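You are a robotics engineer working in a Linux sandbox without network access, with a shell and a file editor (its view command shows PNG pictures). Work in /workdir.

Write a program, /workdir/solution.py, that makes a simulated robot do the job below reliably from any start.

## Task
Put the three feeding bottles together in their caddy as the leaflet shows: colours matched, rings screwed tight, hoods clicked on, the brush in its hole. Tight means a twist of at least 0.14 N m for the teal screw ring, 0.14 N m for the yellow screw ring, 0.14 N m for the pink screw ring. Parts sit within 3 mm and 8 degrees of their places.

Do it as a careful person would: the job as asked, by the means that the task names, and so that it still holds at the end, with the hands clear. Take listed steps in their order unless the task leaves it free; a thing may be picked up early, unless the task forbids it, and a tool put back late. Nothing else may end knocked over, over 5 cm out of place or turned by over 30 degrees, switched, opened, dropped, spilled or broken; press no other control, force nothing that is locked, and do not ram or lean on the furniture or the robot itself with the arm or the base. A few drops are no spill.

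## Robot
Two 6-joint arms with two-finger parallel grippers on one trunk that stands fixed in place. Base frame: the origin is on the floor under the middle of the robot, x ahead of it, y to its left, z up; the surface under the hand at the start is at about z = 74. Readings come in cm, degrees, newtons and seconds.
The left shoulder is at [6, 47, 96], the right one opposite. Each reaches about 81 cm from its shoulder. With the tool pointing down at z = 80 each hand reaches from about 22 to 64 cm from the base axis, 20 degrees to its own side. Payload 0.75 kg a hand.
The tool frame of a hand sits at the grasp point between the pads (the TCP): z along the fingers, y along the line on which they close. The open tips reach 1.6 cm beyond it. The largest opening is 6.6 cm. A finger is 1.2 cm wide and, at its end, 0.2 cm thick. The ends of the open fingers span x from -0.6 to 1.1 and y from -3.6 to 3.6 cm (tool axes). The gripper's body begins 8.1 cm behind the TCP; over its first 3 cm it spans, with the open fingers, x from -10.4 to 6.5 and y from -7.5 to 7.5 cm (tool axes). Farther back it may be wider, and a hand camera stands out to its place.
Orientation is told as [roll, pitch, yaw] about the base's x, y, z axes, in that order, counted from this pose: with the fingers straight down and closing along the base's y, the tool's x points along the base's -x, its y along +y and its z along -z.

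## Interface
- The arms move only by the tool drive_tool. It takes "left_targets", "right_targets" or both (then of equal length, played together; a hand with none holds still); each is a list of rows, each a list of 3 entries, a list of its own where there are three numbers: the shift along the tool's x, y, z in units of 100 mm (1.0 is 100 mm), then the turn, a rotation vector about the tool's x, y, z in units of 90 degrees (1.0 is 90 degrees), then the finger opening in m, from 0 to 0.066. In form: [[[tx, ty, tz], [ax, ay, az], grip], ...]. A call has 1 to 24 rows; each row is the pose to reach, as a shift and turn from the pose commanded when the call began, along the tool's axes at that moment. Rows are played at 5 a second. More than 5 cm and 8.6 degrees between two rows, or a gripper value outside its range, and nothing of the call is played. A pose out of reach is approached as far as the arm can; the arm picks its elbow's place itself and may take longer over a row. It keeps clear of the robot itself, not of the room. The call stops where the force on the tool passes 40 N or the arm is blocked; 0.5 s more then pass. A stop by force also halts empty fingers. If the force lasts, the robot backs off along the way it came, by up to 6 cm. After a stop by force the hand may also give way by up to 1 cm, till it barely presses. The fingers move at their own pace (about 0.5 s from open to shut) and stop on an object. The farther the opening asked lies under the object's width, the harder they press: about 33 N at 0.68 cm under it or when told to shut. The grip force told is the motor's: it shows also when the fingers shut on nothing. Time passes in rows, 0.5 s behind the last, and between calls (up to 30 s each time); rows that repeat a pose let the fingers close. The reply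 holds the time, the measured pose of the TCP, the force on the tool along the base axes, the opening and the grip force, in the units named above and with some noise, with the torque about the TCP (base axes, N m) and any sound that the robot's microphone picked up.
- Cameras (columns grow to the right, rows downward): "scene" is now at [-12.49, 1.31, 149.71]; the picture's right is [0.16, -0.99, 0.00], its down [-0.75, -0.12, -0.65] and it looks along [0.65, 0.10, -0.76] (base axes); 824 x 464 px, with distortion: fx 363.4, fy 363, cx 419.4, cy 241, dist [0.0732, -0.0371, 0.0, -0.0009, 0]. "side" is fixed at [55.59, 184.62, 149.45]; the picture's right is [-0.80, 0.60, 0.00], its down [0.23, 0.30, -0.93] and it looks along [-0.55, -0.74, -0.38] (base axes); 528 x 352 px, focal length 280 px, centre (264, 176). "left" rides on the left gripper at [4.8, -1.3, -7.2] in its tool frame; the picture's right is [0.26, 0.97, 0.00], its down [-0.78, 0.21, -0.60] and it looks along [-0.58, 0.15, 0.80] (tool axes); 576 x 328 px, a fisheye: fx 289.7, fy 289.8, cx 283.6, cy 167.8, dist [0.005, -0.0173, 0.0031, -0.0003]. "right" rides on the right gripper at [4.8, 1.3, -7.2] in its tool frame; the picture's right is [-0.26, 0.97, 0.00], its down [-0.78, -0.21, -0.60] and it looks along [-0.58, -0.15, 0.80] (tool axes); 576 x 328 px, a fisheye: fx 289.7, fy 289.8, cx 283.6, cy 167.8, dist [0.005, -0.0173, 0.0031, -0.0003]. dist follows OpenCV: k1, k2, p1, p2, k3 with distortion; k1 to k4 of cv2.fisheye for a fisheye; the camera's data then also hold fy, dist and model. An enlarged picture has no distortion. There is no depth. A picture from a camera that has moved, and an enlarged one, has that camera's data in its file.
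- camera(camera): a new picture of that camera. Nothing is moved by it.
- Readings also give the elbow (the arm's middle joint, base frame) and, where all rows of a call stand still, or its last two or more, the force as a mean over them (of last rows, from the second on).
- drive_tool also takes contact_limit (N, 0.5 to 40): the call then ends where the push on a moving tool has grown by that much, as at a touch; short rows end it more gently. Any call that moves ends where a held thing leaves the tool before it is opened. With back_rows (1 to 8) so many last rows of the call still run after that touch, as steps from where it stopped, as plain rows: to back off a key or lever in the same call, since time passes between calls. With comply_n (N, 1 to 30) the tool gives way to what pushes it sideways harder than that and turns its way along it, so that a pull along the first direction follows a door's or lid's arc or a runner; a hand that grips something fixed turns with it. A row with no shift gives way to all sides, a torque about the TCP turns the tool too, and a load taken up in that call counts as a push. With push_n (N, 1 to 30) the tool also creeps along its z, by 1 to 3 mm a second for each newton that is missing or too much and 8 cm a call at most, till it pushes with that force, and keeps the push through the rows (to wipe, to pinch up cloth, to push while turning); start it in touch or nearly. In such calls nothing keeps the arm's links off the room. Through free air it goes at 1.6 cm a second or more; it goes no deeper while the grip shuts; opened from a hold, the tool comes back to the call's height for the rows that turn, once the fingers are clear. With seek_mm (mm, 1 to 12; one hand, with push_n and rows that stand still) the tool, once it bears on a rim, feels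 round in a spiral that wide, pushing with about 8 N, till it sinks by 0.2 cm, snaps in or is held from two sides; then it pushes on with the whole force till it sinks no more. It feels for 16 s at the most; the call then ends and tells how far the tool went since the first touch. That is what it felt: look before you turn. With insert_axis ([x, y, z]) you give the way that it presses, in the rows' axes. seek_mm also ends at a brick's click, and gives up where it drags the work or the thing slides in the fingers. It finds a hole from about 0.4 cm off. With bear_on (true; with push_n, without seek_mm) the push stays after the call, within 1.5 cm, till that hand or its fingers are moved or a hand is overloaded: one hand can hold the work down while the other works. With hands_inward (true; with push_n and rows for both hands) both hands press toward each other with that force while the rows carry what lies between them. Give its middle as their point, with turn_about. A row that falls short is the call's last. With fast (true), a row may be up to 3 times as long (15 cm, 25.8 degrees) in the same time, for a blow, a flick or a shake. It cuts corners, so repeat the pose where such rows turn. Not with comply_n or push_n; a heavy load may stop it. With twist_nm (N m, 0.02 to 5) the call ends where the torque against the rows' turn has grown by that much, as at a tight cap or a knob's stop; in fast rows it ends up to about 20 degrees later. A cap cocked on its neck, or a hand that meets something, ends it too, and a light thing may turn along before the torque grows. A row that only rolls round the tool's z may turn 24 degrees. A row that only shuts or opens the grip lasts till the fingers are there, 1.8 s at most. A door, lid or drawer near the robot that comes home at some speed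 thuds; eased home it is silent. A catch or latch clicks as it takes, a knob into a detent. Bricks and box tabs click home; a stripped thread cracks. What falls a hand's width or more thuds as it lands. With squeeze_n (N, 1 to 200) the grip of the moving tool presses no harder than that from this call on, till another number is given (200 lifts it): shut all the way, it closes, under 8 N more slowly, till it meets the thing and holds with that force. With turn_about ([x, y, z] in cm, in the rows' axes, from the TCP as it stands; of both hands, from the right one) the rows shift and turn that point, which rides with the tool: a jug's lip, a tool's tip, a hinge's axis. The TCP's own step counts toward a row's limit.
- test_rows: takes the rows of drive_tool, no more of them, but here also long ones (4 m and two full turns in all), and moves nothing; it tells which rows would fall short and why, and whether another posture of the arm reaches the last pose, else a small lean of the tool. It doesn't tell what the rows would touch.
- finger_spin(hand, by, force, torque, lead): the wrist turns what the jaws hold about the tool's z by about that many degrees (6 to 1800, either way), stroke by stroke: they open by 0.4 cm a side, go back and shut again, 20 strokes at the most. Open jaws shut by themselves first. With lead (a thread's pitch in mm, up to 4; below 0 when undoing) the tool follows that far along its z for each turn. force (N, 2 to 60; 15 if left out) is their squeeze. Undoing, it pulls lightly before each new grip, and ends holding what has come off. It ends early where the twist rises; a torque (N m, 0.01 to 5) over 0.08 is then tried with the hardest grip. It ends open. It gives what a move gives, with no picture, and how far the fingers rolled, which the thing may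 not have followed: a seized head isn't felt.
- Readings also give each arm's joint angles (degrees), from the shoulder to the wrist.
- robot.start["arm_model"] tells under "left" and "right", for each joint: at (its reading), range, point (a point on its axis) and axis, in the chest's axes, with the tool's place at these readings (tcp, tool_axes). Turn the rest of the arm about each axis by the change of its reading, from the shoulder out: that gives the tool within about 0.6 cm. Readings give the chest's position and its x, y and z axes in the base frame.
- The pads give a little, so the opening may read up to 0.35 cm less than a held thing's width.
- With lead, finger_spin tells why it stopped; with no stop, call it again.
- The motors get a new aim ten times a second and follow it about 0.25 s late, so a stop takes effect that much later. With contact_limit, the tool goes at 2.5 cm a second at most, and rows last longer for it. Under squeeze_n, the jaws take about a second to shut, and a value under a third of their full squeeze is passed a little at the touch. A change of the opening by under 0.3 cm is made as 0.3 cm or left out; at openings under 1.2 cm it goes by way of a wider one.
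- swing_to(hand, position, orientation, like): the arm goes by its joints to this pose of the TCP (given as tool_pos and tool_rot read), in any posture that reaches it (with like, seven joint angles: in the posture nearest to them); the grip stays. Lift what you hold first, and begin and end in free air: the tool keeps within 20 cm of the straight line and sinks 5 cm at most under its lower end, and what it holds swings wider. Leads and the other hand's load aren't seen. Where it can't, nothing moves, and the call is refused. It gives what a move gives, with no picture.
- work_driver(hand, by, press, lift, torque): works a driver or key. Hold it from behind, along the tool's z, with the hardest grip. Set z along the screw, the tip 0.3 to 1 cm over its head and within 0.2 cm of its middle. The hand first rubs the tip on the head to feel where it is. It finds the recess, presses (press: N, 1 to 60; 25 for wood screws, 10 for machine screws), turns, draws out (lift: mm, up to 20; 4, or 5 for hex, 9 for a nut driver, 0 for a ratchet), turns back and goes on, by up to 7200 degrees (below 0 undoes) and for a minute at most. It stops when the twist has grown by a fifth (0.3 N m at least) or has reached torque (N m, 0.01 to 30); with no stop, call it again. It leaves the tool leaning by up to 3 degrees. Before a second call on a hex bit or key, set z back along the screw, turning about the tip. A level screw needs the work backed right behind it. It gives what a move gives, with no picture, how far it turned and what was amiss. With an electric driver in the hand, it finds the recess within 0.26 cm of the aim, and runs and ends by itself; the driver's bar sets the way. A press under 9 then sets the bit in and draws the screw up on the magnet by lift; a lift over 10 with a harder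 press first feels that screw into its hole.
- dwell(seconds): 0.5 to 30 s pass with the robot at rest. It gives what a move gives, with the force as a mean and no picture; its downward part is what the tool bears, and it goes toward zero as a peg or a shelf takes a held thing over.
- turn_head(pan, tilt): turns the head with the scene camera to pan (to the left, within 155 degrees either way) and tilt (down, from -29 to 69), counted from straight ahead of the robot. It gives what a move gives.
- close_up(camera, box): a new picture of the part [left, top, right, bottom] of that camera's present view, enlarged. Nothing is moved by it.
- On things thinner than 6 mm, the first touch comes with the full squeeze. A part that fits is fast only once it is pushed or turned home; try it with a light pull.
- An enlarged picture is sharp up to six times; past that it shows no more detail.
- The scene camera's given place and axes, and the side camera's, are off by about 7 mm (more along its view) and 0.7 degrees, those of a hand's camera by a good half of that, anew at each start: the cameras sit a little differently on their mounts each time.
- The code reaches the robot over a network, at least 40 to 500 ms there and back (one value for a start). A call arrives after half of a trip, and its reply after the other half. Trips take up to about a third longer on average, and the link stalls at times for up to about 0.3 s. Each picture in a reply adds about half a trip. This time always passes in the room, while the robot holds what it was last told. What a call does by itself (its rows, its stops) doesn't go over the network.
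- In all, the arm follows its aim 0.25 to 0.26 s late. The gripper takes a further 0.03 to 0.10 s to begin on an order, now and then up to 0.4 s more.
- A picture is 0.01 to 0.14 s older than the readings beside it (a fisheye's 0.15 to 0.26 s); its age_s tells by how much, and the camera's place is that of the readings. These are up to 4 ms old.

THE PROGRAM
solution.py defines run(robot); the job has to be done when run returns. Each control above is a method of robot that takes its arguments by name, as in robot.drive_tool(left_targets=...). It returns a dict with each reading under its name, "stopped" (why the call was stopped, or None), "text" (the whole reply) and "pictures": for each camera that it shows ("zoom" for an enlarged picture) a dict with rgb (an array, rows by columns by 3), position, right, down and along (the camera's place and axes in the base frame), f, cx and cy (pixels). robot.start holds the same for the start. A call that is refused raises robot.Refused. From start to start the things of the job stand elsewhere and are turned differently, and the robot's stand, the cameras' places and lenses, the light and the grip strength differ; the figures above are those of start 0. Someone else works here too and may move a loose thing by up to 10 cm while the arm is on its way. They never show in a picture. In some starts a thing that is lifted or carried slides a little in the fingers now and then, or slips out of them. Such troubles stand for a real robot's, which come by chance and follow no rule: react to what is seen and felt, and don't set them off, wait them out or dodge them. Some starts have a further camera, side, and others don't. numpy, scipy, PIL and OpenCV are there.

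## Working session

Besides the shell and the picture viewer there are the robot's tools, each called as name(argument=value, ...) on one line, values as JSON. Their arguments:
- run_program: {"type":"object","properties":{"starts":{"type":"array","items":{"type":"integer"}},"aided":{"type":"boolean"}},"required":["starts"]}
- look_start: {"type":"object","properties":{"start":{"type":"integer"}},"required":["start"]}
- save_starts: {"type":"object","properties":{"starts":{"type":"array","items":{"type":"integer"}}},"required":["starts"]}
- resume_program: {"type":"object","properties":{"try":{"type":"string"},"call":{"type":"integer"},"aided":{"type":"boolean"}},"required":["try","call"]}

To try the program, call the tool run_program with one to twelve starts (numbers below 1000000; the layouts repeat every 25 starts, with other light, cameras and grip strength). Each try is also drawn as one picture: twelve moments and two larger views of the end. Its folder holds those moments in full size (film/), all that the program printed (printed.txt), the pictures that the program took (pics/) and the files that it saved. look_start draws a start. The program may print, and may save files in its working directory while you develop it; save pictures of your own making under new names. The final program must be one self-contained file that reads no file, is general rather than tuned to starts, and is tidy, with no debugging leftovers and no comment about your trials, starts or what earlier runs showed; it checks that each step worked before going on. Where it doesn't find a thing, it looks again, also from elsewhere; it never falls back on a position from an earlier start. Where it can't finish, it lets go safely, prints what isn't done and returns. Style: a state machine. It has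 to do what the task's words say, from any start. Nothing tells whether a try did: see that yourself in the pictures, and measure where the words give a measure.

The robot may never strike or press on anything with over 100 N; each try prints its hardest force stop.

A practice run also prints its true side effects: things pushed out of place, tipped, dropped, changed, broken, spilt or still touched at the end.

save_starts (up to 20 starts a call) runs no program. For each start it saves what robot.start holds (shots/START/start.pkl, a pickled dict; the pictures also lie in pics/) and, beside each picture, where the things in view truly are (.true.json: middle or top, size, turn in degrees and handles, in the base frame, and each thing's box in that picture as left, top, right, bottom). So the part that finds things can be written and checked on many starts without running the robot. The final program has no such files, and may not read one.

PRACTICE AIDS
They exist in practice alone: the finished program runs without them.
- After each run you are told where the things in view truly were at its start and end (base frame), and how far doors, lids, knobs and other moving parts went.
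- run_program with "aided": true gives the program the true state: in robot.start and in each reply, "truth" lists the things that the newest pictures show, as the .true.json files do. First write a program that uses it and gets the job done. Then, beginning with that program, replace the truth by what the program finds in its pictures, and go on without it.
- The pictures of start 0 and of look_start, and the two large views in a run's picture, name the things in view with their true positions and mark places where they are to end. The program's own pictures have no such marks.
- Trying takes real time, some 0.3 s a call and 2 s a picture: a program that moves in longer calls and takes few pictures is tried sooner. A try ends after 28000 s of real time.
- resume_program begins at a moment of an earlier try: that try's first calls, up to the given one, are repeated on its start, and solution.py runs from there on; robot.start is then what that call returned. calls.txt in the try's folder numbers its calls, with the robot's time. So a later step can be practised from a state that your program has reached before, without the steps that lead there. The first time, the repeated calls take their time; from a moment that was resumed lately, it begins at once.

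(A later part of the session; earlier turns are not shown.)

run_program(starts=[229,230,231,232,233,234,235,236,237,238,239,240])

```text
start 229: the program ran to its end; ended at 2125 s after 1100 calls; force stops 0; side effects: none; picture: runs/041_start229/film.png
truly, at the start (base frame, cm): teal feeding bottle middle [45.6, 38.0, 80.4], turned 2.0 degrees; vent tube middle [36.7, 42.8, 77.7], turned 151.0 degrees; bottle teat middle [30.1, -0.7, 76.6], turned 108.0 degrees; yellow feeding bottle middle [74.5, 30.0, 76.6], turned -95.0 degrees; vent tube middle [45.6, 31.1, 76.3], turned -84.0 degrees; bottle teat middle [42.9, 13.3, 77.0], turned 162.0 degrees; pink feeding bottle middle [32.2, 29.9, 80.4], turned -14.0 degrees; vent tube middle [62.8, 13.6, 76.3], turned 151.0 degrees; bottle teat middle [32.6, -21.1, 77.0], turned 9.0 degrees; teat brush middle [38.5, -8.0, 80.9], turned -90.0 degrees; teal screw ring middle [66.4, -29.3, 75.9], turned 172.0 degrees; teal teat hood middle [39.0, -34.3, 76.1], turned 39.0 degrees; yellow screw ring middle [34.0, -14.4, 76.3], turned -90.0 degrees; yellow teat hood middle [48.9, -31.2, 77.1], turned 101.0 degrees; pink screw ring middle [40.3, -2.1, 76.3], turned -76.0 degrees; pink teat hood middle [65.3, -21.2, 76.9], turned 170.0 degrees
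truly, at the end (base frame, cm): teal feeding bottle middle [53.5, 15.3, 81.1], turned 78.0 degrees; vent tube middle [53.7, -1.5, 84.0], turned -169.0 degrees; bottle teat middle [53.6, -1.5, 88.8], turned -166.0 degrees; yellow feeding bottle middle [53.5, 6.9, 81.1], turned -158.0 degrees; vent tube middle [53.5, 15.3, 84.0], turned 39.0 degrees; bottle teat middle [53.5, 15.3, 88.8], turned 70.0 degrees; pink feeding bottle middle [53.6, -1.5, 81.1], turned 101.0 degrees; vent tube middle [53.6, 6.9, 84.0], turned -24.0 degrees; teat brush middle [53.5, -8.3, 81.6], turned 147.0 degrees; teal screw ring middle [53.5, 15.3, 86.7], turned 132.0 degrees; teal teat hood middle [53.5, 15.3, 89.4], turned -136.0 degrees; yellow screw ring middle [53.5, 6.9, 86.7], turned 119.0 degrees; yellow teat hood middle [53.5, 6.9, 89.4], turned 8.0 degrees; pink screw ring middle [53.6, -1.5, 86.7], turned 145.0 degrees; pink teat hood middle [53.6, -1.5, 89.4], turned 171.0 degrees
The teal ring has twice borne a twist of 0.21 N m or more.
The yellow ring has twice borne a twist of 0.21 N m or more.
The pink ring has twice borne a twist of 0.20 N m or more.
Setback: the pink hood is not where it was
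The three bottles and the brush are in the caddy.

start 230: the program ran to its end; ended at 2206 s after 1213 calls; force stops 0; side effects: none; picture: runs/041_start230/film.png
truly, at the start (base frame, cm): teal feeding bottle middle [51.1, 18.9, 80.4], turned 141.0 degrees; vent tube middle [30.6, 1.2, 75.7], turned 100.0 degrees; bottle teat middle [40.9, -0.5, 77.0], turned -13.0 degrees; yellow feeding bottle middle [72.4, 35.6, 76.7], turned -67.0 degrees; vent tube middle [30.2, 22.7, 77.7], turned -34.0 degrees; bottle teat middle [46.1, -34.2, 77.0], turned 2.0 degrees; pink feeding bottle middle [42.4, 7.9, 80.4], turned 39.0 degrees; vent tube middle [58.3, 30.9, 75.8], turned -21.0 degrees; bottle teat middle [31.6, -26.5, 77.0], turned 134.0 degrees; teat brush middle [38.5, -18.0, 80.9], turned -90.0 degrees; teal screw ring middle [55.8, -26.5, 76.3], turned 47.0 degrees; teal teat hood middle [41.3, -44.7, 76.1], turned 114.0 degrees; yellow screw ring middle [38.6, -34.0, 76.3], turned 11.0 degrees; yellow teat hood middle [29.2, -11.4, 76.5], turned 68.0 degrees; pink screw ring middle [54.7, -45.0, 75.3], turned -63.0 degrees; pink teat hood middle [68.3, -36.9, 76.1], turned -90.0 degrees
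truly, at the end (base frame, cm): teal feeding bottle middle [53.4, 5.3, 81.1], turned 7.0 degrees; vent tube middle [53.6, -11.6, 84.0], turned -59.0 degrees; bottle teat middle [53.4, 5.3, 88.8], turned 167.0 degrees; yellow feeding bottle middle [53.6, -3.1, 81.1], turned -166.0 degrees; vent tube middle [53.4, 5.3, 84.0], turned -81.0 degrees; bottle teat middle [53.6, -11.6, 88.8], turned 164.0 degrees; pink feeding bottle middle [53.6, -11.6, 81.1], turned -91.0 degrees; vent tube middle [53.7, -3.1, 84.0], turned 14.0 degrees; bottle teat middle [53.7, -3.0, 88.8], turned -53.0 degrees; teat brush middle [53.6, -18.3, 81.6], turned 120.0 degrees; teal screw ring middle [53.4, 5.3, 86.7], turned 98.0 degrees; teal teat hood middle [53.4, 5.3, 89.4], turned -71.0 degrees; yellow screw ring middle [53.6, -3.1, 86.7], turned -143.0 degrees; yellow teat hood middle [53.6, -3.1, 89.4], turned -58.0 degrees; pink screw ring middle [53.6, -11.6, 86.7], turned 85.0 degrees; pink teat hood middle [53.6, -11.6, 89.4], turned -66.0 degrees
Setback: the purple vent does not sit in its place
Setback: the purple vent sits askew in the hand
Setback: the right arm was stopped: stopped in row 7 (right hand): the held thing left the tool; the commanded pose is now the measured one
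Setback: the right arm was stopped: stopped in row 8 (right hand): the held thing left the tool; the commanded pose is now the measured one
Setback: the right arm was stopped: stopped in row 24 (right hand): the held thing left the tool; the commanded pose is now the measured one
Setback: the tan teat is not in the hand
The teal ring has twice borne a twist of 0.21 N m or more.
The yellow ring has twice borne a twist of 0.21 N m or more.
The pink ring has twice borne a twist of 0.20 N m or more.
Setback: the orange brush is not where it was
The three bottles and the brush are in the caddy.

start 231: the program ran to its end; ended at 2069 s after 1158 calls; force stops 0; side effects: none; picture: runs/041_start231/film.png
truly, at the start (base frame, cm): teal feeding bottle middle [48.0, 31.0, 80.4], turned -90.0 degrees; vent tube middle [35.6, 18.6, 76.3], turned -120.0 degrees; bottle teat middle [34.0, 5.9, 77.0], turned 153.0 degrees; yellow feeding bottle middle [61.1, 30.1, 80.4], turned -45.0 degrees; vent tube middle [43.7, 7.4, 76.3], turned 100.0 degrees; bottle teat middle [43.0, 19.3, 77.0], turned -90.0 degrees; pink feeding bottle middle [55.6, 40.8, 79.4], turned -39.0 degrees; vent tube middle [62.8, 10.6, 76.3], turned 164.0 degrees; bottle teat middle [34.7, -2.8, 77.0], turned -180.0 degrees; teat brush middle [38.5, -13.0, 80.9], turned -90.0 degrees; teal screw ring middle [63.5, -17.0, 76.3], turned 87.0 degrees; teal teat hood middle [31.7, -36.0, 76.7], turned -67.0 degrees; yellow screw ring middle [30.6, -21.9, 76.1], turned 164.0 degrees; yellow teat hood middle [45.7, -39.3, 76.1], turned 21.0 degrees; pink screw ring middle [40.8, -22.6, 76.3], turned 101.0 degrees; pink teat hood middle [59.2, -24.8, 77.1], turned 67.0 degrees
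truly, at the end (base frame, cm): teal feeding bottle middle [53.6, 10.5, 81.1], turned 53.0 degrees; vent tube middle [53.6, 10.5, 84.0], turned -95.0 degrees; bottle teat middle [53.4, 2.1, 88.8], turned 5.0 degrees; yellow feeding bottle middle [53.5, 2.0, 81.1], turned 122.0 degrees; vent tube middle [53.7, -6.5, 84.0], turned 2.0 degrees; bottle teat middle [53.6, 10.6, 88.8], turned 85.0 degrees; pink feeding bottle middle [53.7, -6.5, 81.1], turned 33.0 degrees; vent tube middle [53.4, 2.1, 84.0], turned -80.0 degrees; bottle teat middle [53.7, -6.5, 88.8], turned 63.0 degrees; teat brush middle [53.6, -13.2, 81.6], turned 26.0 degrees; teal screw ring middle [53.6, 10.5, 86.7], turned 68.0 degrees; teal teat hood middle [53.6, 10.5, 89.4], turned 98.0 degrees; yellow screw ring middle [53.5, 2.0, 86.7], turned -135.0 degrees; yellow teat hood middle [53.5, 2.0, 89.4], turned 176.0 degrees; pink screw ring middle [53.7, -6.5, 86.7], turned -160.0 degrees; pink teat hood middle [53.7, -6.5, 89.4], turned 81.0 degrees
The teal ring has twice borne a twist of 0.21 N m or more.
The yellow ring has twice borne a twist of 0.21 N m or more.
The pink ring has twice borne a twist of 0.21 N m or more.
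The three bottles and the brush are in the caddy.

start 232: the program ran to its end; ended at 2477 s after 1154 calls; force stops 0; side effects: none; picture: runs/041_start232/film.png
truly, at the start (base frame, cm): teal feeding bottle middle [53.3, 39.9, 79.4], turned 130.0 degrees; vent tube middle [37.8, 28.0, 76.3], turned 149.0 degrees; bottle teat middle [37.8, -5.1, 77.0], turned 152.0 degrees; yellow feeding bottle middle [67.4, 29.6, 79.4], turned -109.0 degrees; vent tube middle [32.1, 14.5, 76.3], turned 170.0 degrees; bottle teat middle [30.1, 3.4, 76.6], turned 48.0 degrees; pink feeding bottle middle [37.4, 45.1, 76.6], turned 175.0 degrees; vent tube middle [55.1, 20.7, 76.3], turned -148.0 degrees; bottle teat middle [47.2, -30.9, 77.0], turned 156.0 degrees; teat brush middle [38.5, -13.0, 80.9], turned -90.0 degrees; teal screw ring middle [60.2, -21.5, 76.3], turned -73.0 degrees; teal teat hood middle [38.9, -41.2, 76.1], turned -178.0 degrees; yellow screw ring middle [33.6, -29.5, 76.3], turned -154.0 degrees; yellow teat hood middle [47.2, -41.9, 76.1], turned 105.0 degrees; pink screw ring middle [32.6, -15.5, 76.3], turned 75.0 degrees; pink teat hood middle [61.7, -34.1, 77.1], turned -10.0 degrees
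truly, at the end (base frame, cm): teal feeding bottle middle [53.6, 10.4, 81.1], turned 167.0 degrees; vent tube middle [53.6, -6.5, 84.0], turned -99.0 degrees; bottle teat middle [53.6, 10.4, 88.8], turned 14.0 degrees; yellow feeding bottle middle [53.6, 2.0, 81.1], turned 145.0 degrees; vent tube middle [53.6, 10.4, 84.0], turned -42.0 degrees; bottle teat middle [53.5, 2.0, 88.8], turned 119.0 degrees; pink feeding bottle middle [53.6, -6.5, 81.1], turned 121.0 degrees; vent tube middle [53.6, 2.0, 84.0], turned 10.0 degrees; bottle teat middle [53.6, -6.5, 88.8], turned -154.0 degrees; teat brush middle [53.5, -13.2, 81.6], turned 17.0 degrees; teal screw ring middle [53.6, 10.4, 86.7], turned 168.0 degrees; teal teat hood middle [53.6, 10.4, 89.4], turned 161.0 degrees; yellow screw ring middle [53.6, 2.0, 86.7], turned -47.0 degrees; yellow teat hood middle [53.6, 2.0, 89.4], turned -14.0 degrees; pink screw ring middle [53.6, -6.5, 86.7], turned 37.0 degrees; pink teat hood middle [53.6, -6.5, 89.4], turned 20.0 degrees
Setback: the left arm was stopped: stopped in row 1 (left hand): the held thing left the tool; the commanded pose is now the measured one
The teal ring has twice borne a twist of 0.21 N m or more.
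Setback: the yellow ring does not go into its place
The yellow ring has twice borne a twist of 0.21 N m or more.
The pink ring has twice borne a twist of 0.21 N m or more.
The three bottles and the brush are in the caddy.

start 233: the program ran to its end; ended at 2376 s after 1130 calls; force stops 0; side effects: none; picture: runs/041_start233/film.png
truly, at the start (base frame, cm): teal feeding bottle middle [42.6, 38.2, 79.4], turned 54.0 degrees; vent tube middle [30.4, 12.0, 75.7], turned 126.0 degrees; bottle teat middle [41.8, 23.9, 77.0], turned -50.0 degrees; yellow feeding bottle middle [71.7, 25.6, 76.6], turned -90.0 degrees; vent tube middle [44.1, 0.4, 76.3], turned 175.0 degrees; bottle teat middle [44.1, -9.6, 77.0], turned 53.0 degrees; pink feeding bottle middle [33.1, 35.2, 80.4], turned 87.0 degrees; vent tube middle [66.1, 33.3, 77.7], turned 154.0 degrees; bottle teat middle [43.9, 9.3, 77.0], turned 71.0 degrees; teat brush middle [38.5, -13.0, 80.9], turned -90.0 degrees; teal screw ring middle [57.4, -22.7, 76.3], turned -11.0 degrees; teal teat hood middle [30.3, -26.2, 76.8], turned -71.0 degrees; yellow screw ring middle [30.6, 1.8, 76.1], turned -38.0 degrees; yellow teat hood middle [43.9, -32.9, 77.1], turned -5.0 degrees; pink screw ring middle [31.6, -34.2, 76.3], turned -86.0 degrees; pink teat hood middle [67.0, -28.5, 76.6], turned 3.0 degrees
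truly, at the end (base frame, cm): teal feeding bottle middle [53.5, 10.4, 81.1], turned 33.0 degrees; vent tube middle [53.5, 10.5, 84.0], turned -100.0 degrees; bottle teat middle [53.5, 10.5, 88.8], turned -73.0 degrees; yellow feeding bottle middle [53.5, 1.7, 81.1], turned -103.0 degrees; vent tube middle [53.6, -6.6, 84.0], turned -133.0 degrees; bottle teat middle [53.6, -6.6, 88.8], turned 104.0 degrees; pink feeding bottle middle [53.5, -6.6, 81.1], turned 119.0 degrees; vent tube middle [53.6, 1.8, 84.0], turned 17.0 degrees; bottle teat middle [53.6, 1.7, 88.8], turned -35.0 degrees; teat brush middle [53.5, -13.2, 81.6], turned 127.0 degrees; teal screw ring middle [53.5, 10.4, 86.7], turned -115.0 degrees; teal teat hood middle [53.5, 10.4, 89.4], turned 168.0 degrees; yellow screw ring middle [53.5, 1.7, 86.7], turned -46.0 degrees; yellow teat hood middle [53.5, 1.7, 89.4], turned -91.0 degrees; pink screw ring middle [53.5, -6.6, 86.7], turned -35.0 degrees; pink teat hood middle [53.5, -6.6, 89.4], turned 31.0 degrees
The teal ring has twice borne a twist of 0.19 N m or more.
The yellow ring has twice borne a twist of 0.21 N m or more.
The pink ring has twice borne a twist of 0.21 N m or more.
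Setback: the yellow hood is not where it was
The three bottles and the brush are in the caddy.

start 234: the program ran to its end; ended at 2279 s after 1105 calls; force stops 0; side effects: none; picture: runs/041_start234/film.png
truly, at the start (base frame, cm): teal feeding bottle middle [49.2, 38.5, 79.4], turned 180.0 degrees; vent tube middle [40.2, 4.0, 76.3], turned 165.0 degrees; bottle teat middle [43.2, 11.9, 77.0], turned 3.0 degrees; yellow feeding bottle middle [62.0, 24.5, 80.4], turned -161.0 degrees; vent tube middle [43.7, 30.4, 76.3], turned 131.0 degrees; bottle teat middle [30.2, 25.1, 76.6], turned -90.0 degrees; pink feeding bottle middle [34.6, 43.5, 76.6], turned -3.0 degrees; vent tube middle [68.1, 32.8, 77.7], turned -98.0 degrees; bottle teat middle [43.8, -2.5, 77.0], turned -42.0 degrees; teat brush middle [38.5, -13.0, 80.9], turned -90.0 degrees; teal screw ring middle [62.7, -6.9, 76.3], turned 135.0 degrees; teal teat hood middle [51.7, -34.5, 77.1], turned -126.0 degrees; yellow screw ring middle [34.4, -40.1, 75.3], turned -102.0 degrees; yellow teat hood middle [43.0, -41.2, 76.1], turned 147.0 degrees; pink screw ring middle [35.9, -6.9, 76.3], turned -166.0 degrees; pink teat hood middle [63.1, -34.6, 77.1], turned -88.0 degrees
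truly, at the end (base frame, cm): teal feeding bottle middle [53.6, 10.5, 81.1], turned -125.0 degrees; vent tube middle [53.6, -6.4, 84.0], turned 33.0 degrees; bottle teat middle [53.6, 10.5, 88.8], turned -105.0 degrees; yellow feeding bottle middle [53.5, 2.0, 81.1], turned -57.0 degrees; vent tube middle [53.6, 2.0, 84.0], turned -170.0 degrees; bottle teat middle [53.6, 2.0, 88.8], turned -172.0 degrees; pink feeding bottle middle [53.6, -6.5, 81.1], turned -170.0 degrees; vent tube middle [53.7, 10.5, 84.0], turned 122.0 degrees; bottle teat middle [53.6, -6.5, 88.8], turned -90.0 degrees; teat brush middle [53.4, -13.3, 81.6], turned 33.0 degrees; teal screw ring middle [53.6, 10.5, 86.7], turned -93.0 degrees; teal teat hood middle [53.6, 10.5, 89.4], turned 169.0 degrees; yellow screw ring middle [53.5, 2.0, 86.7], turned -174.0 degrees; yellow teat hood middle [53.5, 2.0, 89.4], turned -21.0 degrees; pink screw ring middle [53.6, -6.5, 86.7], turned -92.0 degrees; pink teat hood middle [53.6, -6.5, 89.4], turned -62.0 degrees
The teal ring has twice borne a twist of 0.21 N m or more.
The yellow ring has twice borne a twist of 0.21 N m or more.
The pink ring has twice borne a twist of 0.21 N m or more.
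The three bottles and the brush are in the caddy.

start 235: the program ran to its end; ended at 2309 s after 1087 calls; force stops 0; side effects: none; picture: runs/041_start235/film.png
truly, at the start (base frame, cm): teal feeding bottle middle [43.2, 19.9, 80.4], turned -44.0 degrees; vent tube middle [33.1, -5.7, 75.7], turned -86.0 degrees; bottle teat middle [44.1, -9.6, 77.0], turned -9.0 degrees; yellow feeding bottle middle [58.2, 45.0, 76.7], turned -4.0 degrees; vent tube middle [48.9, 38.1, 77.7], turned -46.0 degrees; bottle teat middle [38.8, -26.0, 77.0], turned -171.0 degrees; pink feeding bottle middle [32.9, 33.1, 80.4], turned 115.0 degrees; vent tube middle [62.0, -1.1, 76.3], turned 35.0 degrees; bottle teat middle [30.0, 13.6, 76.6], turned 16.0 degrees; teat brush middle [38.5, -13.0, 80.9], turned -90.0 degrees; teal screw ring middle [66.3, -33.0, 75.9], turned -135.0 degrees; teal teat hood middle [45.0, -40.4, 76.1], turned -5.0 degrees; yellow screw ring middle [35.2, -39.8, 75.3], turned 32.0 degrees; yellow teat hood middle [29.3, -22.5, 76.6], turned -44.0 degrees; pink screw ring middle [55.3, -40.2, 75.3], turned -151.0 degrees; pink teat hood middle [57.3, -28.2, 77.1], turned 6.0 degrees
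truly, at the end (base frame, cm): teal feeding bottle middle [53.5, 10.5, 81.1], turned -102.0 degrees; vent tube middle [53.5, 2.0, 84.0], turned -146.0 degrees; yellow feeding bottle middle [53.4, 2.0, 81.1], turned -34.0 degrees; vent tube middle [53.6, 10.5, 84.0], turned 99.0 degrees; bottle teat middle [53.4, -6.5, 88.8], turned -142.0 degrees; pink feeding bottle middle [53.4, -6.6, 81.1], turned 102.0 degrees; vent tube middle [53.4, -6.5, 84.0], turned -56.0 degrees; bottle teat middle [53.6, 10.5, 88.8], turned -28.0 degrees; teat brush middle [53.3, -13.2, 81.6], turned 32.0 degrees; teal screw ring middle [53.5, 10.5, 86.7], turned -13.0 degrees; teal teat hood middle [53.5, 10.5, 89.4], turned -83.0 degrees; yellow screw ring middle [53.4, 2.0, 86.7], turned -73.0 degrees; yellow teat hood middle [53.4, 2.0, 89.4], turned -174.0 degrees; pink screw ring middle [53.4, -6.6, 86.7], turned -24.0 degrees; pink teat hood middle [53.4, -6.6, 89.4], turned 21.0 degrees
The teal ring has twice borne a twist of 0.21 N m or more.
The yellow ring has twice borne a twist of 0.16 N m or more.
The pink ring has twice borne a twist of 0.21 N m or more.
Setback: the teal hood is not where it was
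The three bottles and the brush are in the caddy.

start 236: the program ran to its end; ended at 2058 s after 1144 calls; force stops 0; side effects: none; picture: runs/041_start236/film.png
truly, at the start (base frame, cm): teal feeding bottle middle [53.7, 44.8, 76.7], turned -175.0 degrees; vent tube middle [35.8, 28.6, 77.7], turned 83.0 degrees; bottle teat middle [43.1, 31.7, 77.0], turned -141.0 degrees; yellow feeding bottle middle [67.3, 28.2, 80.4], turned 88.0 degrees; vent tube middle [46.5, 12.9, 76.3], turned -169.0 degrees; bottle teat middle [54.2, -19.2, 77.0], turned -6.0 degrees; pink feeding bottle middle [44.9, 40.6, 79.4], turned -49.0 degrees; vent tube middle [68.1, 14.6, 76.3], turned -25.0 degrees; bottle teat middle [47.2, -1.3, 77.0], turned 5.0 degrees; teat brush middle [43.5, -13.0, 80.9], turned -90.0 degrees; teal screw ring middle [72.2, -34.8, 75.3], turned -167.0 degrees; teal teat hood middle [45.8, -30.5, 77.1], turned 115.0 degrees; yellow screw ring middle [50.2, -39.2, 75.3], turned 18.0 degrees; yellow teat hood middle [36.0, -37.1, 76.6], turned 158.0 degrees; pink screw ring middle [37.4, -14.4, 76.3], turned -150.0 degrees; pink teat hood middle [68.8, -19.0, 77.1], turned 87.0 degrees
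truly, at the end (base frame, cm): teal feeding bottle middle [58.5, 10.3, 81.1], turned -105.0 degrees; vent tube middle [58.5, 10.3, 84.0], turned 113.0 degrees; bottle teat middle [58.5, 10.3, 88.8], turned -167.0 degrees; yellow feeding bottle middle [58.5, 2.0, 81.1], turned 26.0 degrees; vent tube middle [58.5, -6.5, 84.0], turned -92.0 degrees; bottle teat middle [58.6, -6.5, 88.8], turned 180.0 degrees; pink feeding bottle middle [58.5, -6.5, 81.1], turned -46.0 degrees; vent tube middle [58.5, 2.0, 84.0], turned -87.0 degrees; bottle teat middle [58.5, 2.0, 88.8], turned -87.0 degrees; teat brush middle [58.5, -13.2, 81.6], turned 150.0 degrees; teal screw ring middle [58.5, 10.3, 86.7], turned 84.0 degrees; teal teat hood middle [58.5, 10.3, 89.4], turned 3.0 degrees; yellow screw ring middle [58.5, 2.0, 86.7], turned -169.0 degrees; yellow teat hood middle [58.5, 2.0, 89.4], turned -43.0 degrees; pink screw ring middle [58.5, -6.5, 86.7], turned -149.0 degrees; pink teat hood middle [58.5, -6.5, 89.4], turned 99.0 degrees
The teal ring has twice borne a twist of 0.20 N m or more.
The yellow ring has twice borne a twist of 0.21 N m or more.
The pink ring has twice borne a twist of 0.21 N m or more.
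The three bottles and the brush are in the caddy.

start 237: the program ran to its end; ended at 1833 s after 1072 calls; force stops 0; side effects: none; picture: runs/041_start237/film.png
truly, at the start (base frame, cm): teal feeding bottle middle [50.4, 28.9, 80.4], turned 25.0 degrees; vent tube middle [35.2, 35.9, 77.7], turned 75.0 degrees; bottle teat middle [42.4, 13.8, 77.0], turned -94.0 degrees; yellow feeding bottle middle [61.9, 26.1, 80.4], turned 72.0 degrees; vent tube middle [34.1, 19.6, 76.3], turned 52.0 degrees; bottle teat middle [30.0, 2.5, 76.6], turned -67.0 degrees; pink feeding bottle middle [37.9, 3.7, 80.4], turned 92.0 degrees; vent tube middle [64.5, 4.3, 75.8], turned -98.0 degrees; bottle teat middle [37.5, 29.8, 77.0], turned 86.0 degrees; teat brush middle [38.5, -13.0, 80.9], turned -90.0 degrees; teal screw ring middle [62.7, -24.2, 76.3], turned -117.0 degrees; teal teat hood middle [41.9, -41.6, 76.1], turned 98.0 degrees; yellow screw ring middle [37.9, -18.5, 76.3], turned 167.0 degrees; yellow teat hood middle [39.7, -33.8, 77.1], turned 159.0 degrees; pink screw ring middle [56.7, -39.6, 75.3], turned 59.0 degrees; pink teat hood middle [67.6, -32.2, 76.1], turned 80.0 degrees
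truly, at the end (base frame, cm): teal feeding bottle middle [53.7, 10.9, 81.1], turned 56.0 degrees; vent tube middle [53.8, 10.9, 84.0], turned 81.0 degrees; bottle teat middle [53.8, 10.9, 88.8], turned -37.0 degrees; yellow feeding bottle middle [53.9, 2.3, 81.1], turned -59.0 degrees; vent tube middle [53.9, 2.3, 84.0], turned 32.0 degrees; bottle teat middle [54.0, -6.1, 88.8], turned -56.0 degrees; pink feeding bottle middle [54.1, -6.1, 81.1], turned -124.0 degrees; vent tube middle [54.1, -6.1, 84.0], turned -161.0 degrees; bottle teat middle [53.9, 2.3, 88.8], turned -163.0 degrees; teat brush middle [54.1, -12.8, 81.6], turned 21.0 degrees; teal screw ring middle [53.7, 10.9, 86.7], turned -11.0 degrees; teal teat hood middle [53.7, 10.9, 89.4], turned 88.0 degrees; yellow screw ring middle [53.9, 2.3, 86.7], turned 9.0 degrees; yellow teat hood middle [53.9, 2.3, 89.4], turned 34.0 degrees; pink screw ring middle [54.1, -6.1, 86.7], turned 19.0 degrees; pink teat hood middle [54.1, -6.1, 89.4], turned 99.0 degrees
The teal ring has twice borne a twist of 0.17 N m or more.
The yellow ring has twice borne a twist of 0.21 N m or more.
The pink ring has twice borne a twist of 0.17 N m or more.
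The three bottles and the brush are in the caddy.

start 238: the program ran to its end; ended at 2215 s after 1262 calls; force stops 1, the hardest at 40 N; side effects: none; picture: runs/041_start238/film.png
truly, at the start (base frame, cm): teal feeding bottle middle [48.3, 30.4, 79.4], turned 96.0 degrees; vent tube middle [35.7, 26.9, 77.7], turned -104.0 degrees; bottle teat middle [48.2, 10.0, 77.0], turned 1.0 degrees; yellow feeding bottle middle [64.0, 25.1, 80.4], turned 160.0 degrees; vent tube middle [36.3, 3.7, 75.7], turned -149.0 degrees; bottle teat middle [46.9, -7.7, 77.0], turned -146.0 degrees; pink feeding bottle middle [45.6, 18.6, 80.4], turned 104.0 degrees; vent tube middle [63.4, 14.6, 76.3], turned 77.0 degrees; bottle teat middle [36.6, -8.8, 77.0], turned 43.0 degrees; teat brush middle [43.5, -23.0, 80.9], turned -90.0 degrees; teal screw ring middle [68.9, -42.7, 76.3], turned 34.0 degrees; teal teat hood middle [35.4, -17.2, 76.8], turned -113.0 degrees; yellow screw ring middle [42.9, -36.1, 76.3], turned 56.0 degrees; yellow teat hood middle [39.3, -49.0, 76.6], turned -100.0 degrees; pink screw ring middle [52.3, -39.3, 76.3], turned -113.0 degrees; pink teat hood middle [67.5, -23.5, 77.1], turned -140.0 degrees
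truly, at the end (base frame, cm): teal feeding bottle middle [58.6, 0.5, 81.1], turned -126.0 degrees; vent tube middle [58.6, 0.5, 84.0], turned -60.0 degrees; bottle teat middle [58.6, 0.4, 88.8], turned -98.0 degrees; yellow feeding bottle middle [58.7, -8.0, 81.1], turned 11.0 degrees; vent tube middle [58.7, -7.9, 84.0], turned -102.0 degrees; bottle teat middle [58.7, -16.5, 88.8], turned 137.0 degrees; pink feeding bottle middle [58.7, -16.5, 81.1], turned -101.0 degrees; vent tube middle [58.7, -16.5, 84.0], turned 34.0 degrees; bottle teat middle [58.7, -7.9, 88.8], turned -80.0 degrees; teat brush middle [58.6, -23.1, 81.6], turned 49.0 degrees; teal screw ring middle [58.6, 0.5, 86.7], turned 83.0 degrees; teal teat hood middle [58.6, 0.5, 89.4], turned 76.0 degrees; yellow screw ring middle [58.7, -8.0, 86.7], turned -176.0 degrees; yellow teat hood middle [58.7, -8.0, 89.4], turned 85.0 degrees; pink screw ring middle [58.7, -16.5, 86.7], turned 76.0 degrees; pink teat hood middle [58.7, -16.5, 89.4], turned -145.0 degrees
Setback: the fingers missed the purple vent
Setback: the tan teat is not in the hand
Setback: the tan teat does not sit in its place
Setback: the left arm was stopped: stopped in row 1 (left hand): the force on the tool passed its limit at 40 N (the readings are from after the stop); the commanded pose is now the measured one
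The teal ring has twice borne a twist of 0.21 N m or more.
Setback: there is no room for the right hand at the yellow ring
The yellow ring has twice borne a twist of 0.21 N m or more.
The pink ring has twice borne a twist of 0.21 N m or more.
The three bottles and the brush are in the caddy.

start 239: the program ran to its end; ended at 2187 s after 1131 calls; force stops 0; side effects: none; picture: runs/041_start239/film.png
truly, at the start (base frame, cm): teal feeding bottle middle [48.3, 48.6, 79.4], turned -76.0 degrees; vent tube middle [43.8, 24.1, 76.3], turned 165.0 degrees; bottle teat middle [30.3, 30.4, 76.6], turned 151.0 degrees; yellow feeding bottle middle [71.9, 39.7, 76.7], turned -91.0 degrees; vent tube middle [30.2, 23.2, 77.7], turned 28.0 degrees; bottle teat middle [49.7, 38.4, 77.0], turned 95.0 degrees; pink feeding bottle middle [33.8, 39.3, 80.4], turned -25.0 degrees; vent tube middle [60.8, 30.0, 76.3], turned 142.0 degrees; bottle teat middle [29.8, -0.8, 76.5], turned 106.0 degrees; teat brush middle [38.5, -3.0, 80.9], turned -90.0 degrees; teal screw ring middle [59.5, -18.9, 76.3], turned -158.0 degrees; teal teat hood middle [56.0, -30.1, 76.1], turned 169.0 degrees; yellow screw ring middle [32.0, -19.3, 76.3], turned 180.0 degrees; yellow teat hood middle [43.2, -14.1, 77.1], turned 86.0 degrees; pink screw ring middle [45.6, -31.9, 75.3], turned 16.0 degrees; pink teat hood middle [68.1, -17.4, 76.1], turned -151.0 degrees
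truly, at the end (base frame, cm): teal feeding bottle middle [53.5, 20.4, 81.1], turned -39.0 degrees; vent tube middle [53.6, 20.3, 84.0], turned -2.0 degrees; bottle teat middle [53.6, 11.8, 88.8], turned 177.0 degrees; yellow feeding bottle middle [53.6, 11.8, 81.1], turned 124.0 degrees; vent tube middle [53.6, 11.8, 84.0], turned 56.0 degrees; bottle teat middle [53.5, 20.3, 88.8], turned 112.0 degrees; pink feeding bottle middle [53.6, 3.5, 81.1], turned 29.0 degrees; vent tube middle [53.6, 3.5, 84.0], turned 52.0 degrees; bottle teat middle [53.6, 3.5, 88.8], turned 125.0 degrees; teat brush middle [53.5, -3.2, 81.6], turned -111.0 degrees; teal screw ring middle [53.5, 20.4, 86.7], turned 125.0 degrees; teal teat hood middle [53.5, 20.4, 89.4], turned 109.0 degrees; yellow screw ring middle [53.6, 11.8, 86.7], turned 151.0 degrees; yellow teat hood middle [53.6, 11.8, 89.4], turned 91.0 degrees; pink screw ring middle [53.6, 3.5, 86.7], turned 141.0 degrees; pink teat hood middle [53.6, 3.5, 89.4], turned -123.0 degrees
Setback: the left arm was stopped: stopped in row 4 (left hand): the held thing left the tool; the commanded pose is now the measured one
The teal ring has twice borne a twist of 0.21 N m or more.
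The yellow ring has twice borne a twist of 0.21 N m or more.
The pink ring has twice borne a twist of 0.21 N m or more.
The three bottles and the brush are in the caddy.

start 240: the program ran to its end; ended at 1912 s after 1075 calls; force stops 0; side effects: none; picture: runs/041_start240/film.png
truly, at the start (base frame, cm): teal feeding bottle middle [31.9, 33.8, 80.4], turned 157.0 degrees; vent tube middle [41.3, 21.7, 76.3], turned -35.0 degrees; bottle teat middle [33.3, 22.8, 77.0], turned -116.0 degrees; yellow feeding bottle middle [58.7, 26.9, 80.4], turned 82.0 degrees; vent tube middle [42.2, 37.9, 77.7], turned -46.0 degrees; bottle teat middle [47.4, -25.4, 77.0], turned 166.0 degrees; pink feeding bottle middle [39.8, 9.5, 80.4], turned 38.0 degrees; vent tube middle [67.5, 30.2, 77.7], turned 111.0 degrees; bottle teat middle [29.8, -2.5, 76.5], turned -15.0 degrees; teat brush middle [38.5, -13.0, 80.9], turned -90.0 degrees; teal screw ring middle [62.7, -5.4, 76.3], turned 43.0 degrees; teal teat hood middle [35.5, -36.3, 77.1], turned -57.0 degrees; yellow screw ring middle [39.7, -4.6, 76.3], turned 43.0 degrees; yellow teat hood middle [37.3, -25.1, 77.1], turned 0.0 degrees; pink screw ring middle [30.6, -14.1, 76.1], turned -93.0 degrees; pink teat hood middle [59.3, -35.7, 77.1], turned -54.0 degrees
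truly, at the end (base frame, cm): teal feeding bottle middle [53.5, 10.5, 81.1], turned 146.0 degrees; vent tube middle [53.6, -6.5, 84.0], turned -78.0 degrees; bottle teat middle [53.5, 10.5, 88.8], turned 157.0 degrees; yellow feeding bottle middle [53.4, 1.9, 81.1], turned -71.0 degrees; vent tube middle [53.5, 10.5, 84.0], turned -13.0 degrees; bottle teat middle [53.6, -6.5, 88.8], turned 93.0 degrees; pink feeding bottle middle [53.6, -6.6, 81.1], turned -58.0 degrees; vent tube middle [53.5, 1.8, 84.0], turned -66.0 degrees; bottle teat middle [53.4, 1.8, 88.8], turned -29.0 degrees; teat brush middle [53.5, -13.2, 81.6], turned 23.0 degrees; teal screw ring middle [53.5, 10.5, 86.7], turned -129.0 degrees; teal teat hood middle [53.5, 10.5, 89.4], turned 161.0 degrees; yellow screw ring middle [53.4, 1.9, 86.7], turned -93.0 degrees; yellow teat hood middle [53.4, 1.9, 89.4], turned -146.0 degrees; pink screw ring middle [53.6, -6.6, 86.7], turned -70.0 degrees; pink teat hood middle [53.6, -6.6, 89.4], turned -27.0 degrees
Setback: the left arm was stopped: stopped in row 5 (left hand): the held thing left the tool; the commanded pose is now the measured one
Setback: the left arm was stopped: stopped in row 4 (left hand): the held thing left the tool; the commanded pose is now the measured one
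The teal ring has twice borne a twist of 0.21 N m or more.
The yellow ring has twice borne a twist of 0.20 N m or more.
The pink ring has twice borne a twist of 0.21 N m or more.
The three bottles and the brush are in the caddy.
```

```bash
cd /workdir; ls runs/041_start238; grep -n "stopped\|40 N" runs/041_start238/calls.txt | cut -c1-260 | head -20; head -3 runs/041_start238/calls.txt | cut -c1-300; ls runs/041_start238/pics | tail -5; cat tmp/sh.py; cat tmp/sh2.py
```

```text
calls.txt
film
film.png
pics
printed.txt
solution.py
1 1.8 s swing_to
2 3.3 s swing_to
3 7.5 s drive_tool
942_zoom.png
951_zoom.json
951_zoom.png
954_zoom.json
954_zoom.png
from lg import *
# usage: sh.py run start cols size n... (suffix o: overlay of next snapshot)
L=Log(sys.argv[1],sys.argv[2]);ims=[]
for a in sys.argv[5:]:
    n=int(a.rstrip('om'));S=[x for x in L.d['snaps'] if x[0]>=n][0];j=L.job(S[0],S[2]);v=L.view(n,j)
    if a[-1]=='o':
        if j.held is not None: j.part.pose=v.tool@j.held
        im=overlay(v,j.scene,.15)
    elif a[-1]=='m': im=painted(v)[::-1,::-1]
    else: im=v.rgb[::-1,::-1]
    im=np.ascontiguousarray(im);cv2.putText(im,a,(5,30),0,1,(0,0,255),2);ims.append(im)
grid(ims,int(sys.argv[3]),size=int(sys.argv[4]))
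import sys,cv2,numpy as np,json
# raw pictures of a run without a log: sh2.py dir cols size n...
d=sys.argv[1];cols=int(sys.argv[2]);S=int(sys.argv[3]);ims=[]
for n in sys.argv[4:]:
    im=cv2.imread(f'/workdir/runs/{d}/pics/{int(n):03d}_zoom.png')[::-1,::-1];k=S/max(im.shape[:2]);im=cv2.resize(im,None,fx=k,fy=k,interpolation=cv2.INTER_AREA)
    o=np.zeros((S,S,3),np.uint8);o[:im.shape[0],:im.shape[1]]=im
    p=json.load(open(f'/workdir/runs/{d}/pics/{int(n):03d}_zoom.json'))['position']
    cv2.putText(o,f'{n} {np.round(p).astype(int)}',(5,20),0,.6,(0,0,255),2);ims.append(o)
ims+=[ims[0]*0]*(-len(ims)%cols)
cv2.imwrite('a.png',np.vstack([np.hstack(ims[i:i+cols]) for i in range(0,len(ims),cols)]))
```

View /workdir/runs/041_start238/film.png

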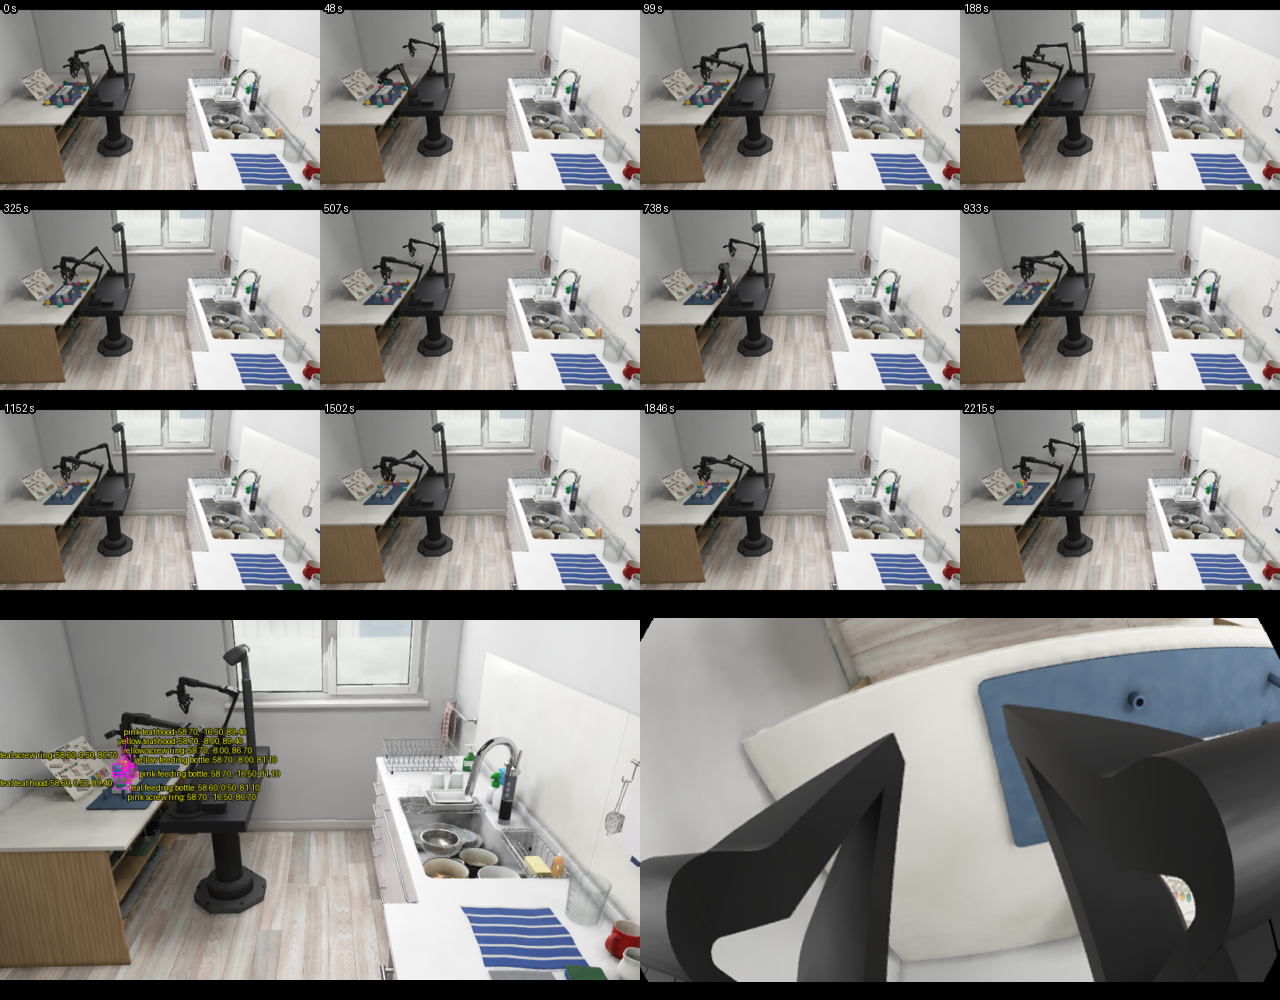

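```bash
cd /workdir/tmp; export OMP_NUM_THREADS=1 OPENBLAS_NUM_THREADS=1; python3 - <<'E'
import cv2,numpy as np,glob,re
ims=[]
for s in range(229,241):
    fs=sorted(glob.glob(f'/workdir/runs/041_start{s}/pics/*_zoom.png'),key=lambda f:int(re.findall(r'(\d+)_zoom',f)[0]))
    im=cv2.imread(fs[-1])[::-1,::-1];S=400;k=S/max(im.shape[:2]);im=cv2.resize(im,None,fx=k,fy=k,interpolation=cv2.INTER_AREA)
    o=np.zeros((330,S,3),np.uint8);h=min(330,im.shape[0]);o[:h,:im.shape[1]]=im[:h]
    cv2.putText(o,str(s),(5,20),0,.7,(0,0,255),2);ims.append(o)
cv2.imwrite('a.png',np.vstack([np.hstack(ims[i:i+4]) for i in range(0,12,4)]))
E
cd ..; cat runs/041_start238/printed.txt; grep -v "drive_tool$\|dwell$\|close_up$" runs/041_start238/calls.txt | head -30; ls runs/041_start238/pics | grep png | sort -n | tr '\n' ' '
```

```text
Setback: the fingers missed the purple vent
Setback: the tan teat is not in the hand
Setback: the tan teat does not sit in its place
Setback: the left arm was stopped: stopped in row 1 (left hand): the force on the tool passed its limit at 40 N (the readings are from after the stop); the commanded pose is now the measured one
The teal ring has twice borne a twist of 0.21 N m or more.
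Setback: there is no room for the right hand at the yellow ring
The yellow ring has twice borne a twist of 0.21 N m or more.
The pink ring has twice borne a twist of 0.21 N m or more.
The three bottles and the brush are in the caddy.
1 1.8 s swing_to
2 3.3 s swing_to
544 1030.0 s swing_to
578 1081.1 s swing_to
610 1125.4 s swing_to
781 1397.2 s swing_to
790 1407.1 s swing_to
811 1448.8 s swing_to
817 1456.2 s swing_to
971 1703.3 s swing_to
977 1714.2 s swing_to
993 1738.1 s swing_to
1081 1897.4 s swing_to
1087 1906.4 s swing_to
000_left.png 000_right.png 000_scene.png 000_side.png 006_zoom.png 009_zoom.png 013_zoom.png 017_zoom.png 022_zoom.png 026_zoom.png 030_zoom.png 034_zoom.png 038_zoom.png 045_zoom.png 049_zoom.png 053_zoom.png 057_zoom.png 060_zoom.png 068_zoom.png 071_zoom.png 075_zoom.png 080_zoom.png 084_zoom.png 087_zoom.png 091_zoom.png 095_zoom.png 098_zoom.png 104_zoom.png 108_zoom.png 113_zoom.png 116_zoom.png 121_zoom.png 126_zoom.png 129_zoom.png 132_zoom.png 136_zoom.png 139_zoom.png 142_zoom.png 146_zoom.png 149_zoom.png 154_zoom.png 157_zoom.png 160_zoom.png 164_zoom.png 167_zoom.png 170_zoom.png 174_zoom.png 177_zoom.png 182_zoom.png 185_zoom.png 188_zoom.png 195_zoom.png 198_zoom.png 204_zoom.png 210_zoom.png 213_zoom.png 216_zoom.png 226_zoom.png 230_zoom.png 233_zoom.png 242_zoom.png 246_zoom.png 250_zoom.png 253_zoom.png 259_zoom.png 263_zoom.png 268_zoom.png 274_zoom.png 278_zoom.png 281_zoom.png 287_zoom.png 290_zoom.png 294_zoom.png 303_zoom.png 309_zoom.png 312_zoom.png 315_zoom.png 322_zoom.png 327_zoom.png 332_zoom.png 338_zoom.png 342_zoom.png 345_zoom.png 351_zoom.png 354_zoom.png 357_zoom.png 365_zoom.png 368_zoom.png 372_zoom.png 377_zoom.png 380_zoom.png 383_zoom.png 395_zoom.png 399_zoom.png 402_zoom.png 405_zoom.png 408_zoom.png 416_zoom.png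 421_zoom.png 424_zoom.png 431_zoom.png 435_zoom.png 438_zoom.png 441_zoom.png 450_zoom.png 454_zoom.png 457_zoom.png 463_zoom.png 468_zoom.png 471_zoom.png 474_zoom.png 480_zoom.png 485_zoom.png 491_zoom.png 496_zoom.png 500_zoom.png 503_zoom.png 511_zoom.png 517_zoom.png 520_zoom.png 528_zoom.png 531_zoom.png 535_zoom.png 541_zoom.png 544_zoom.png 547_zoom.png 553_zoom.png 556_zoom.png 559_zoom.png 564_zoom.png 567_zoom.png 574_zoom.png 577_zoom.png 580_zoom.png 584_zoom.png 588_zoom.png 591_zoom.png 594_zoom.png 601_zoom.png 605_zoom.png 608_zoom.png 616_zoom.png 622_zoom.png 625_zoom.png 628_zoom.png 636_zoom.png 639_zoom.png 642_zoom.png 653_zoom.png 656_zoom.png 659_zoom.png 662_zoom.png 669_zoom.png 672_zoom.png 675_zoom.png 684_zoom.png 688_zoom.png 692_zoom.png 696_zoom.png 699_zoom.png 702_zoom.png 709_zoom.png 713_zoom.png 716_zoom.png 724_zoom.png 730_zoom.png 856_zoom.png 861_zoom.png 866_zoom.png 884_zoom.png 890_zoom.png 893_zoom.png 896_zoom.png 905_zoom.png 910_zoom.png 913_zoom.png 921_zoom.png 924_zoom.png 927_zoom.png 930_zoom.png 936_zoom.png 939_zoom.png 942_zoom.png 951_zoom.png 954_zoom.png 1063_zoom.png 1067_zoom.png 1070_zoom.png 1073_zoom.png 1080_zoom.png 1084_zoom.png 1087_zoom.png 1094_zoom.png 1097_zoom.png 1159_zoom.png 1162_zoom.png 1166_zoom.png 1172_zoom.png 1176_zoom.png 1179_zoom.png 1186_zoom.png 1190_zoom.png 1193_zoom.png 1200_zoom.png 1212_zoom.png 1216_zoom.png 1219_zoom.png 1222_zoom.png 1230_zoom.png 1234_zoom.png 1238_zoom.png 1250_zoom.png 1253_zoom.png 1256_zoom.png 1259_zoom.png 1265_zoom.png 1269_zoom.png 1272_zoom.png 1284_zoom.png 1287_zoom.png 1291_zoom.png 1296_zoom.png 1299_zoom.png 1303_zoom.png 1309_zoom.png 1313_zoom.png 1316_zoom.png 1323_zoom.png 1326_zoom.png 1330_zoom.png 
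```

View /workdir/tmp/a.png

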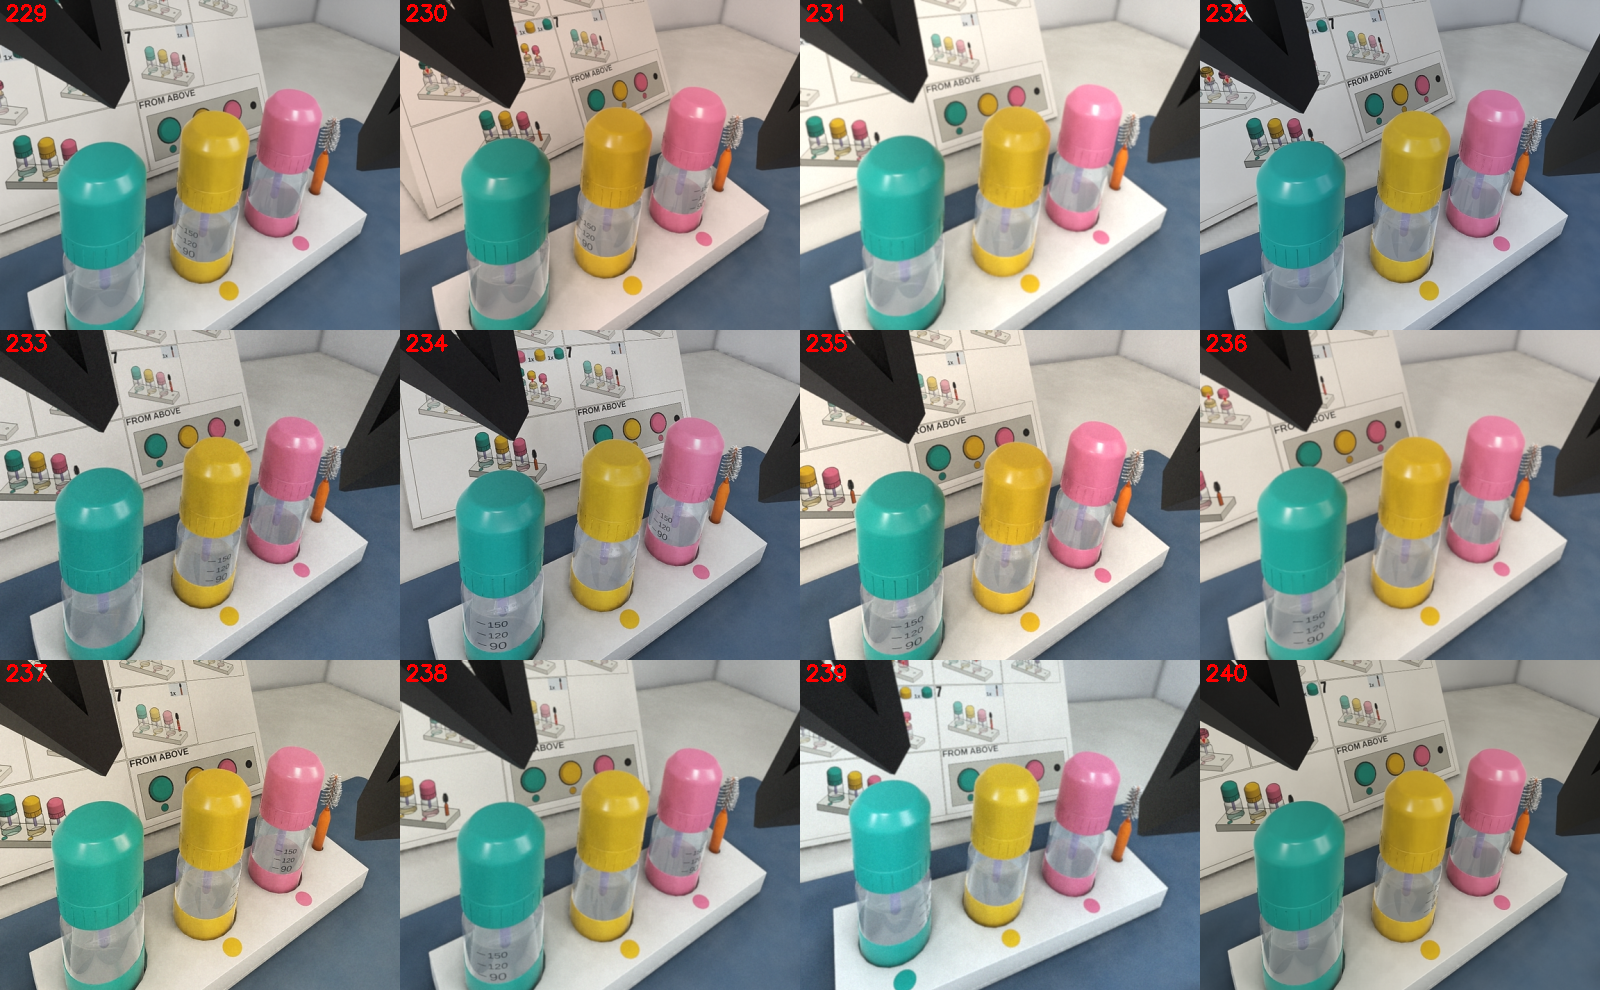

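```bash
cd /workdir/tmp; export OMP_NUM_THREADS=1 OPENBLAS_NUM_THREADS=1; python3 - <<'E'
import cv2,numpy as np,glob,re
def tile(s,n):
    im=cv2.imread(f'/workdir/runs/041_start{s}/pics/{n:03d}_zoom.png')[::-1,::-1];S=400;k=S/max(im.shape[:2]);im=cv2.resize(im,None,fx=k,fy=k,interpolation=cv2.INTER_AREA)
    o=np.zeros((380,S,3),np.uint8);h=min(380,im.shape[0]);o[:h,:im.shape[1]]=im[:h]
    cv2.putText(o,f'{s}:{n}',(5,20),0,.7,(0,0,255),2);return o
ims=[]
for s in (229,235):
    ns=sorted(int(re.findall(r'(\d+)_zoom',f)[0]) for f in glob.glob(f'/workdir/runs/041_start{s}/pics/*_zoom.png'))
    gaps=[i for i in range(1,len(ns)) if ns[i]-ns[i-1]>50]
    print(s,[ns[i] for i in gaps])
    i=gaps[-1]; ims+=[tile(s,ns[i+1]),tile(s,ns[i+2])]
ims+=[tile(238,n) for n in (730,856,861,866,884,1063,1067,1070)]
cv2.imwrite('a.png',np.vstack([np.hstack(ims[i:i+4]) for i in range(0,12,4)]))
E
```

```text
229 [676, 790, 917]
235 [693, 842, 955]
```

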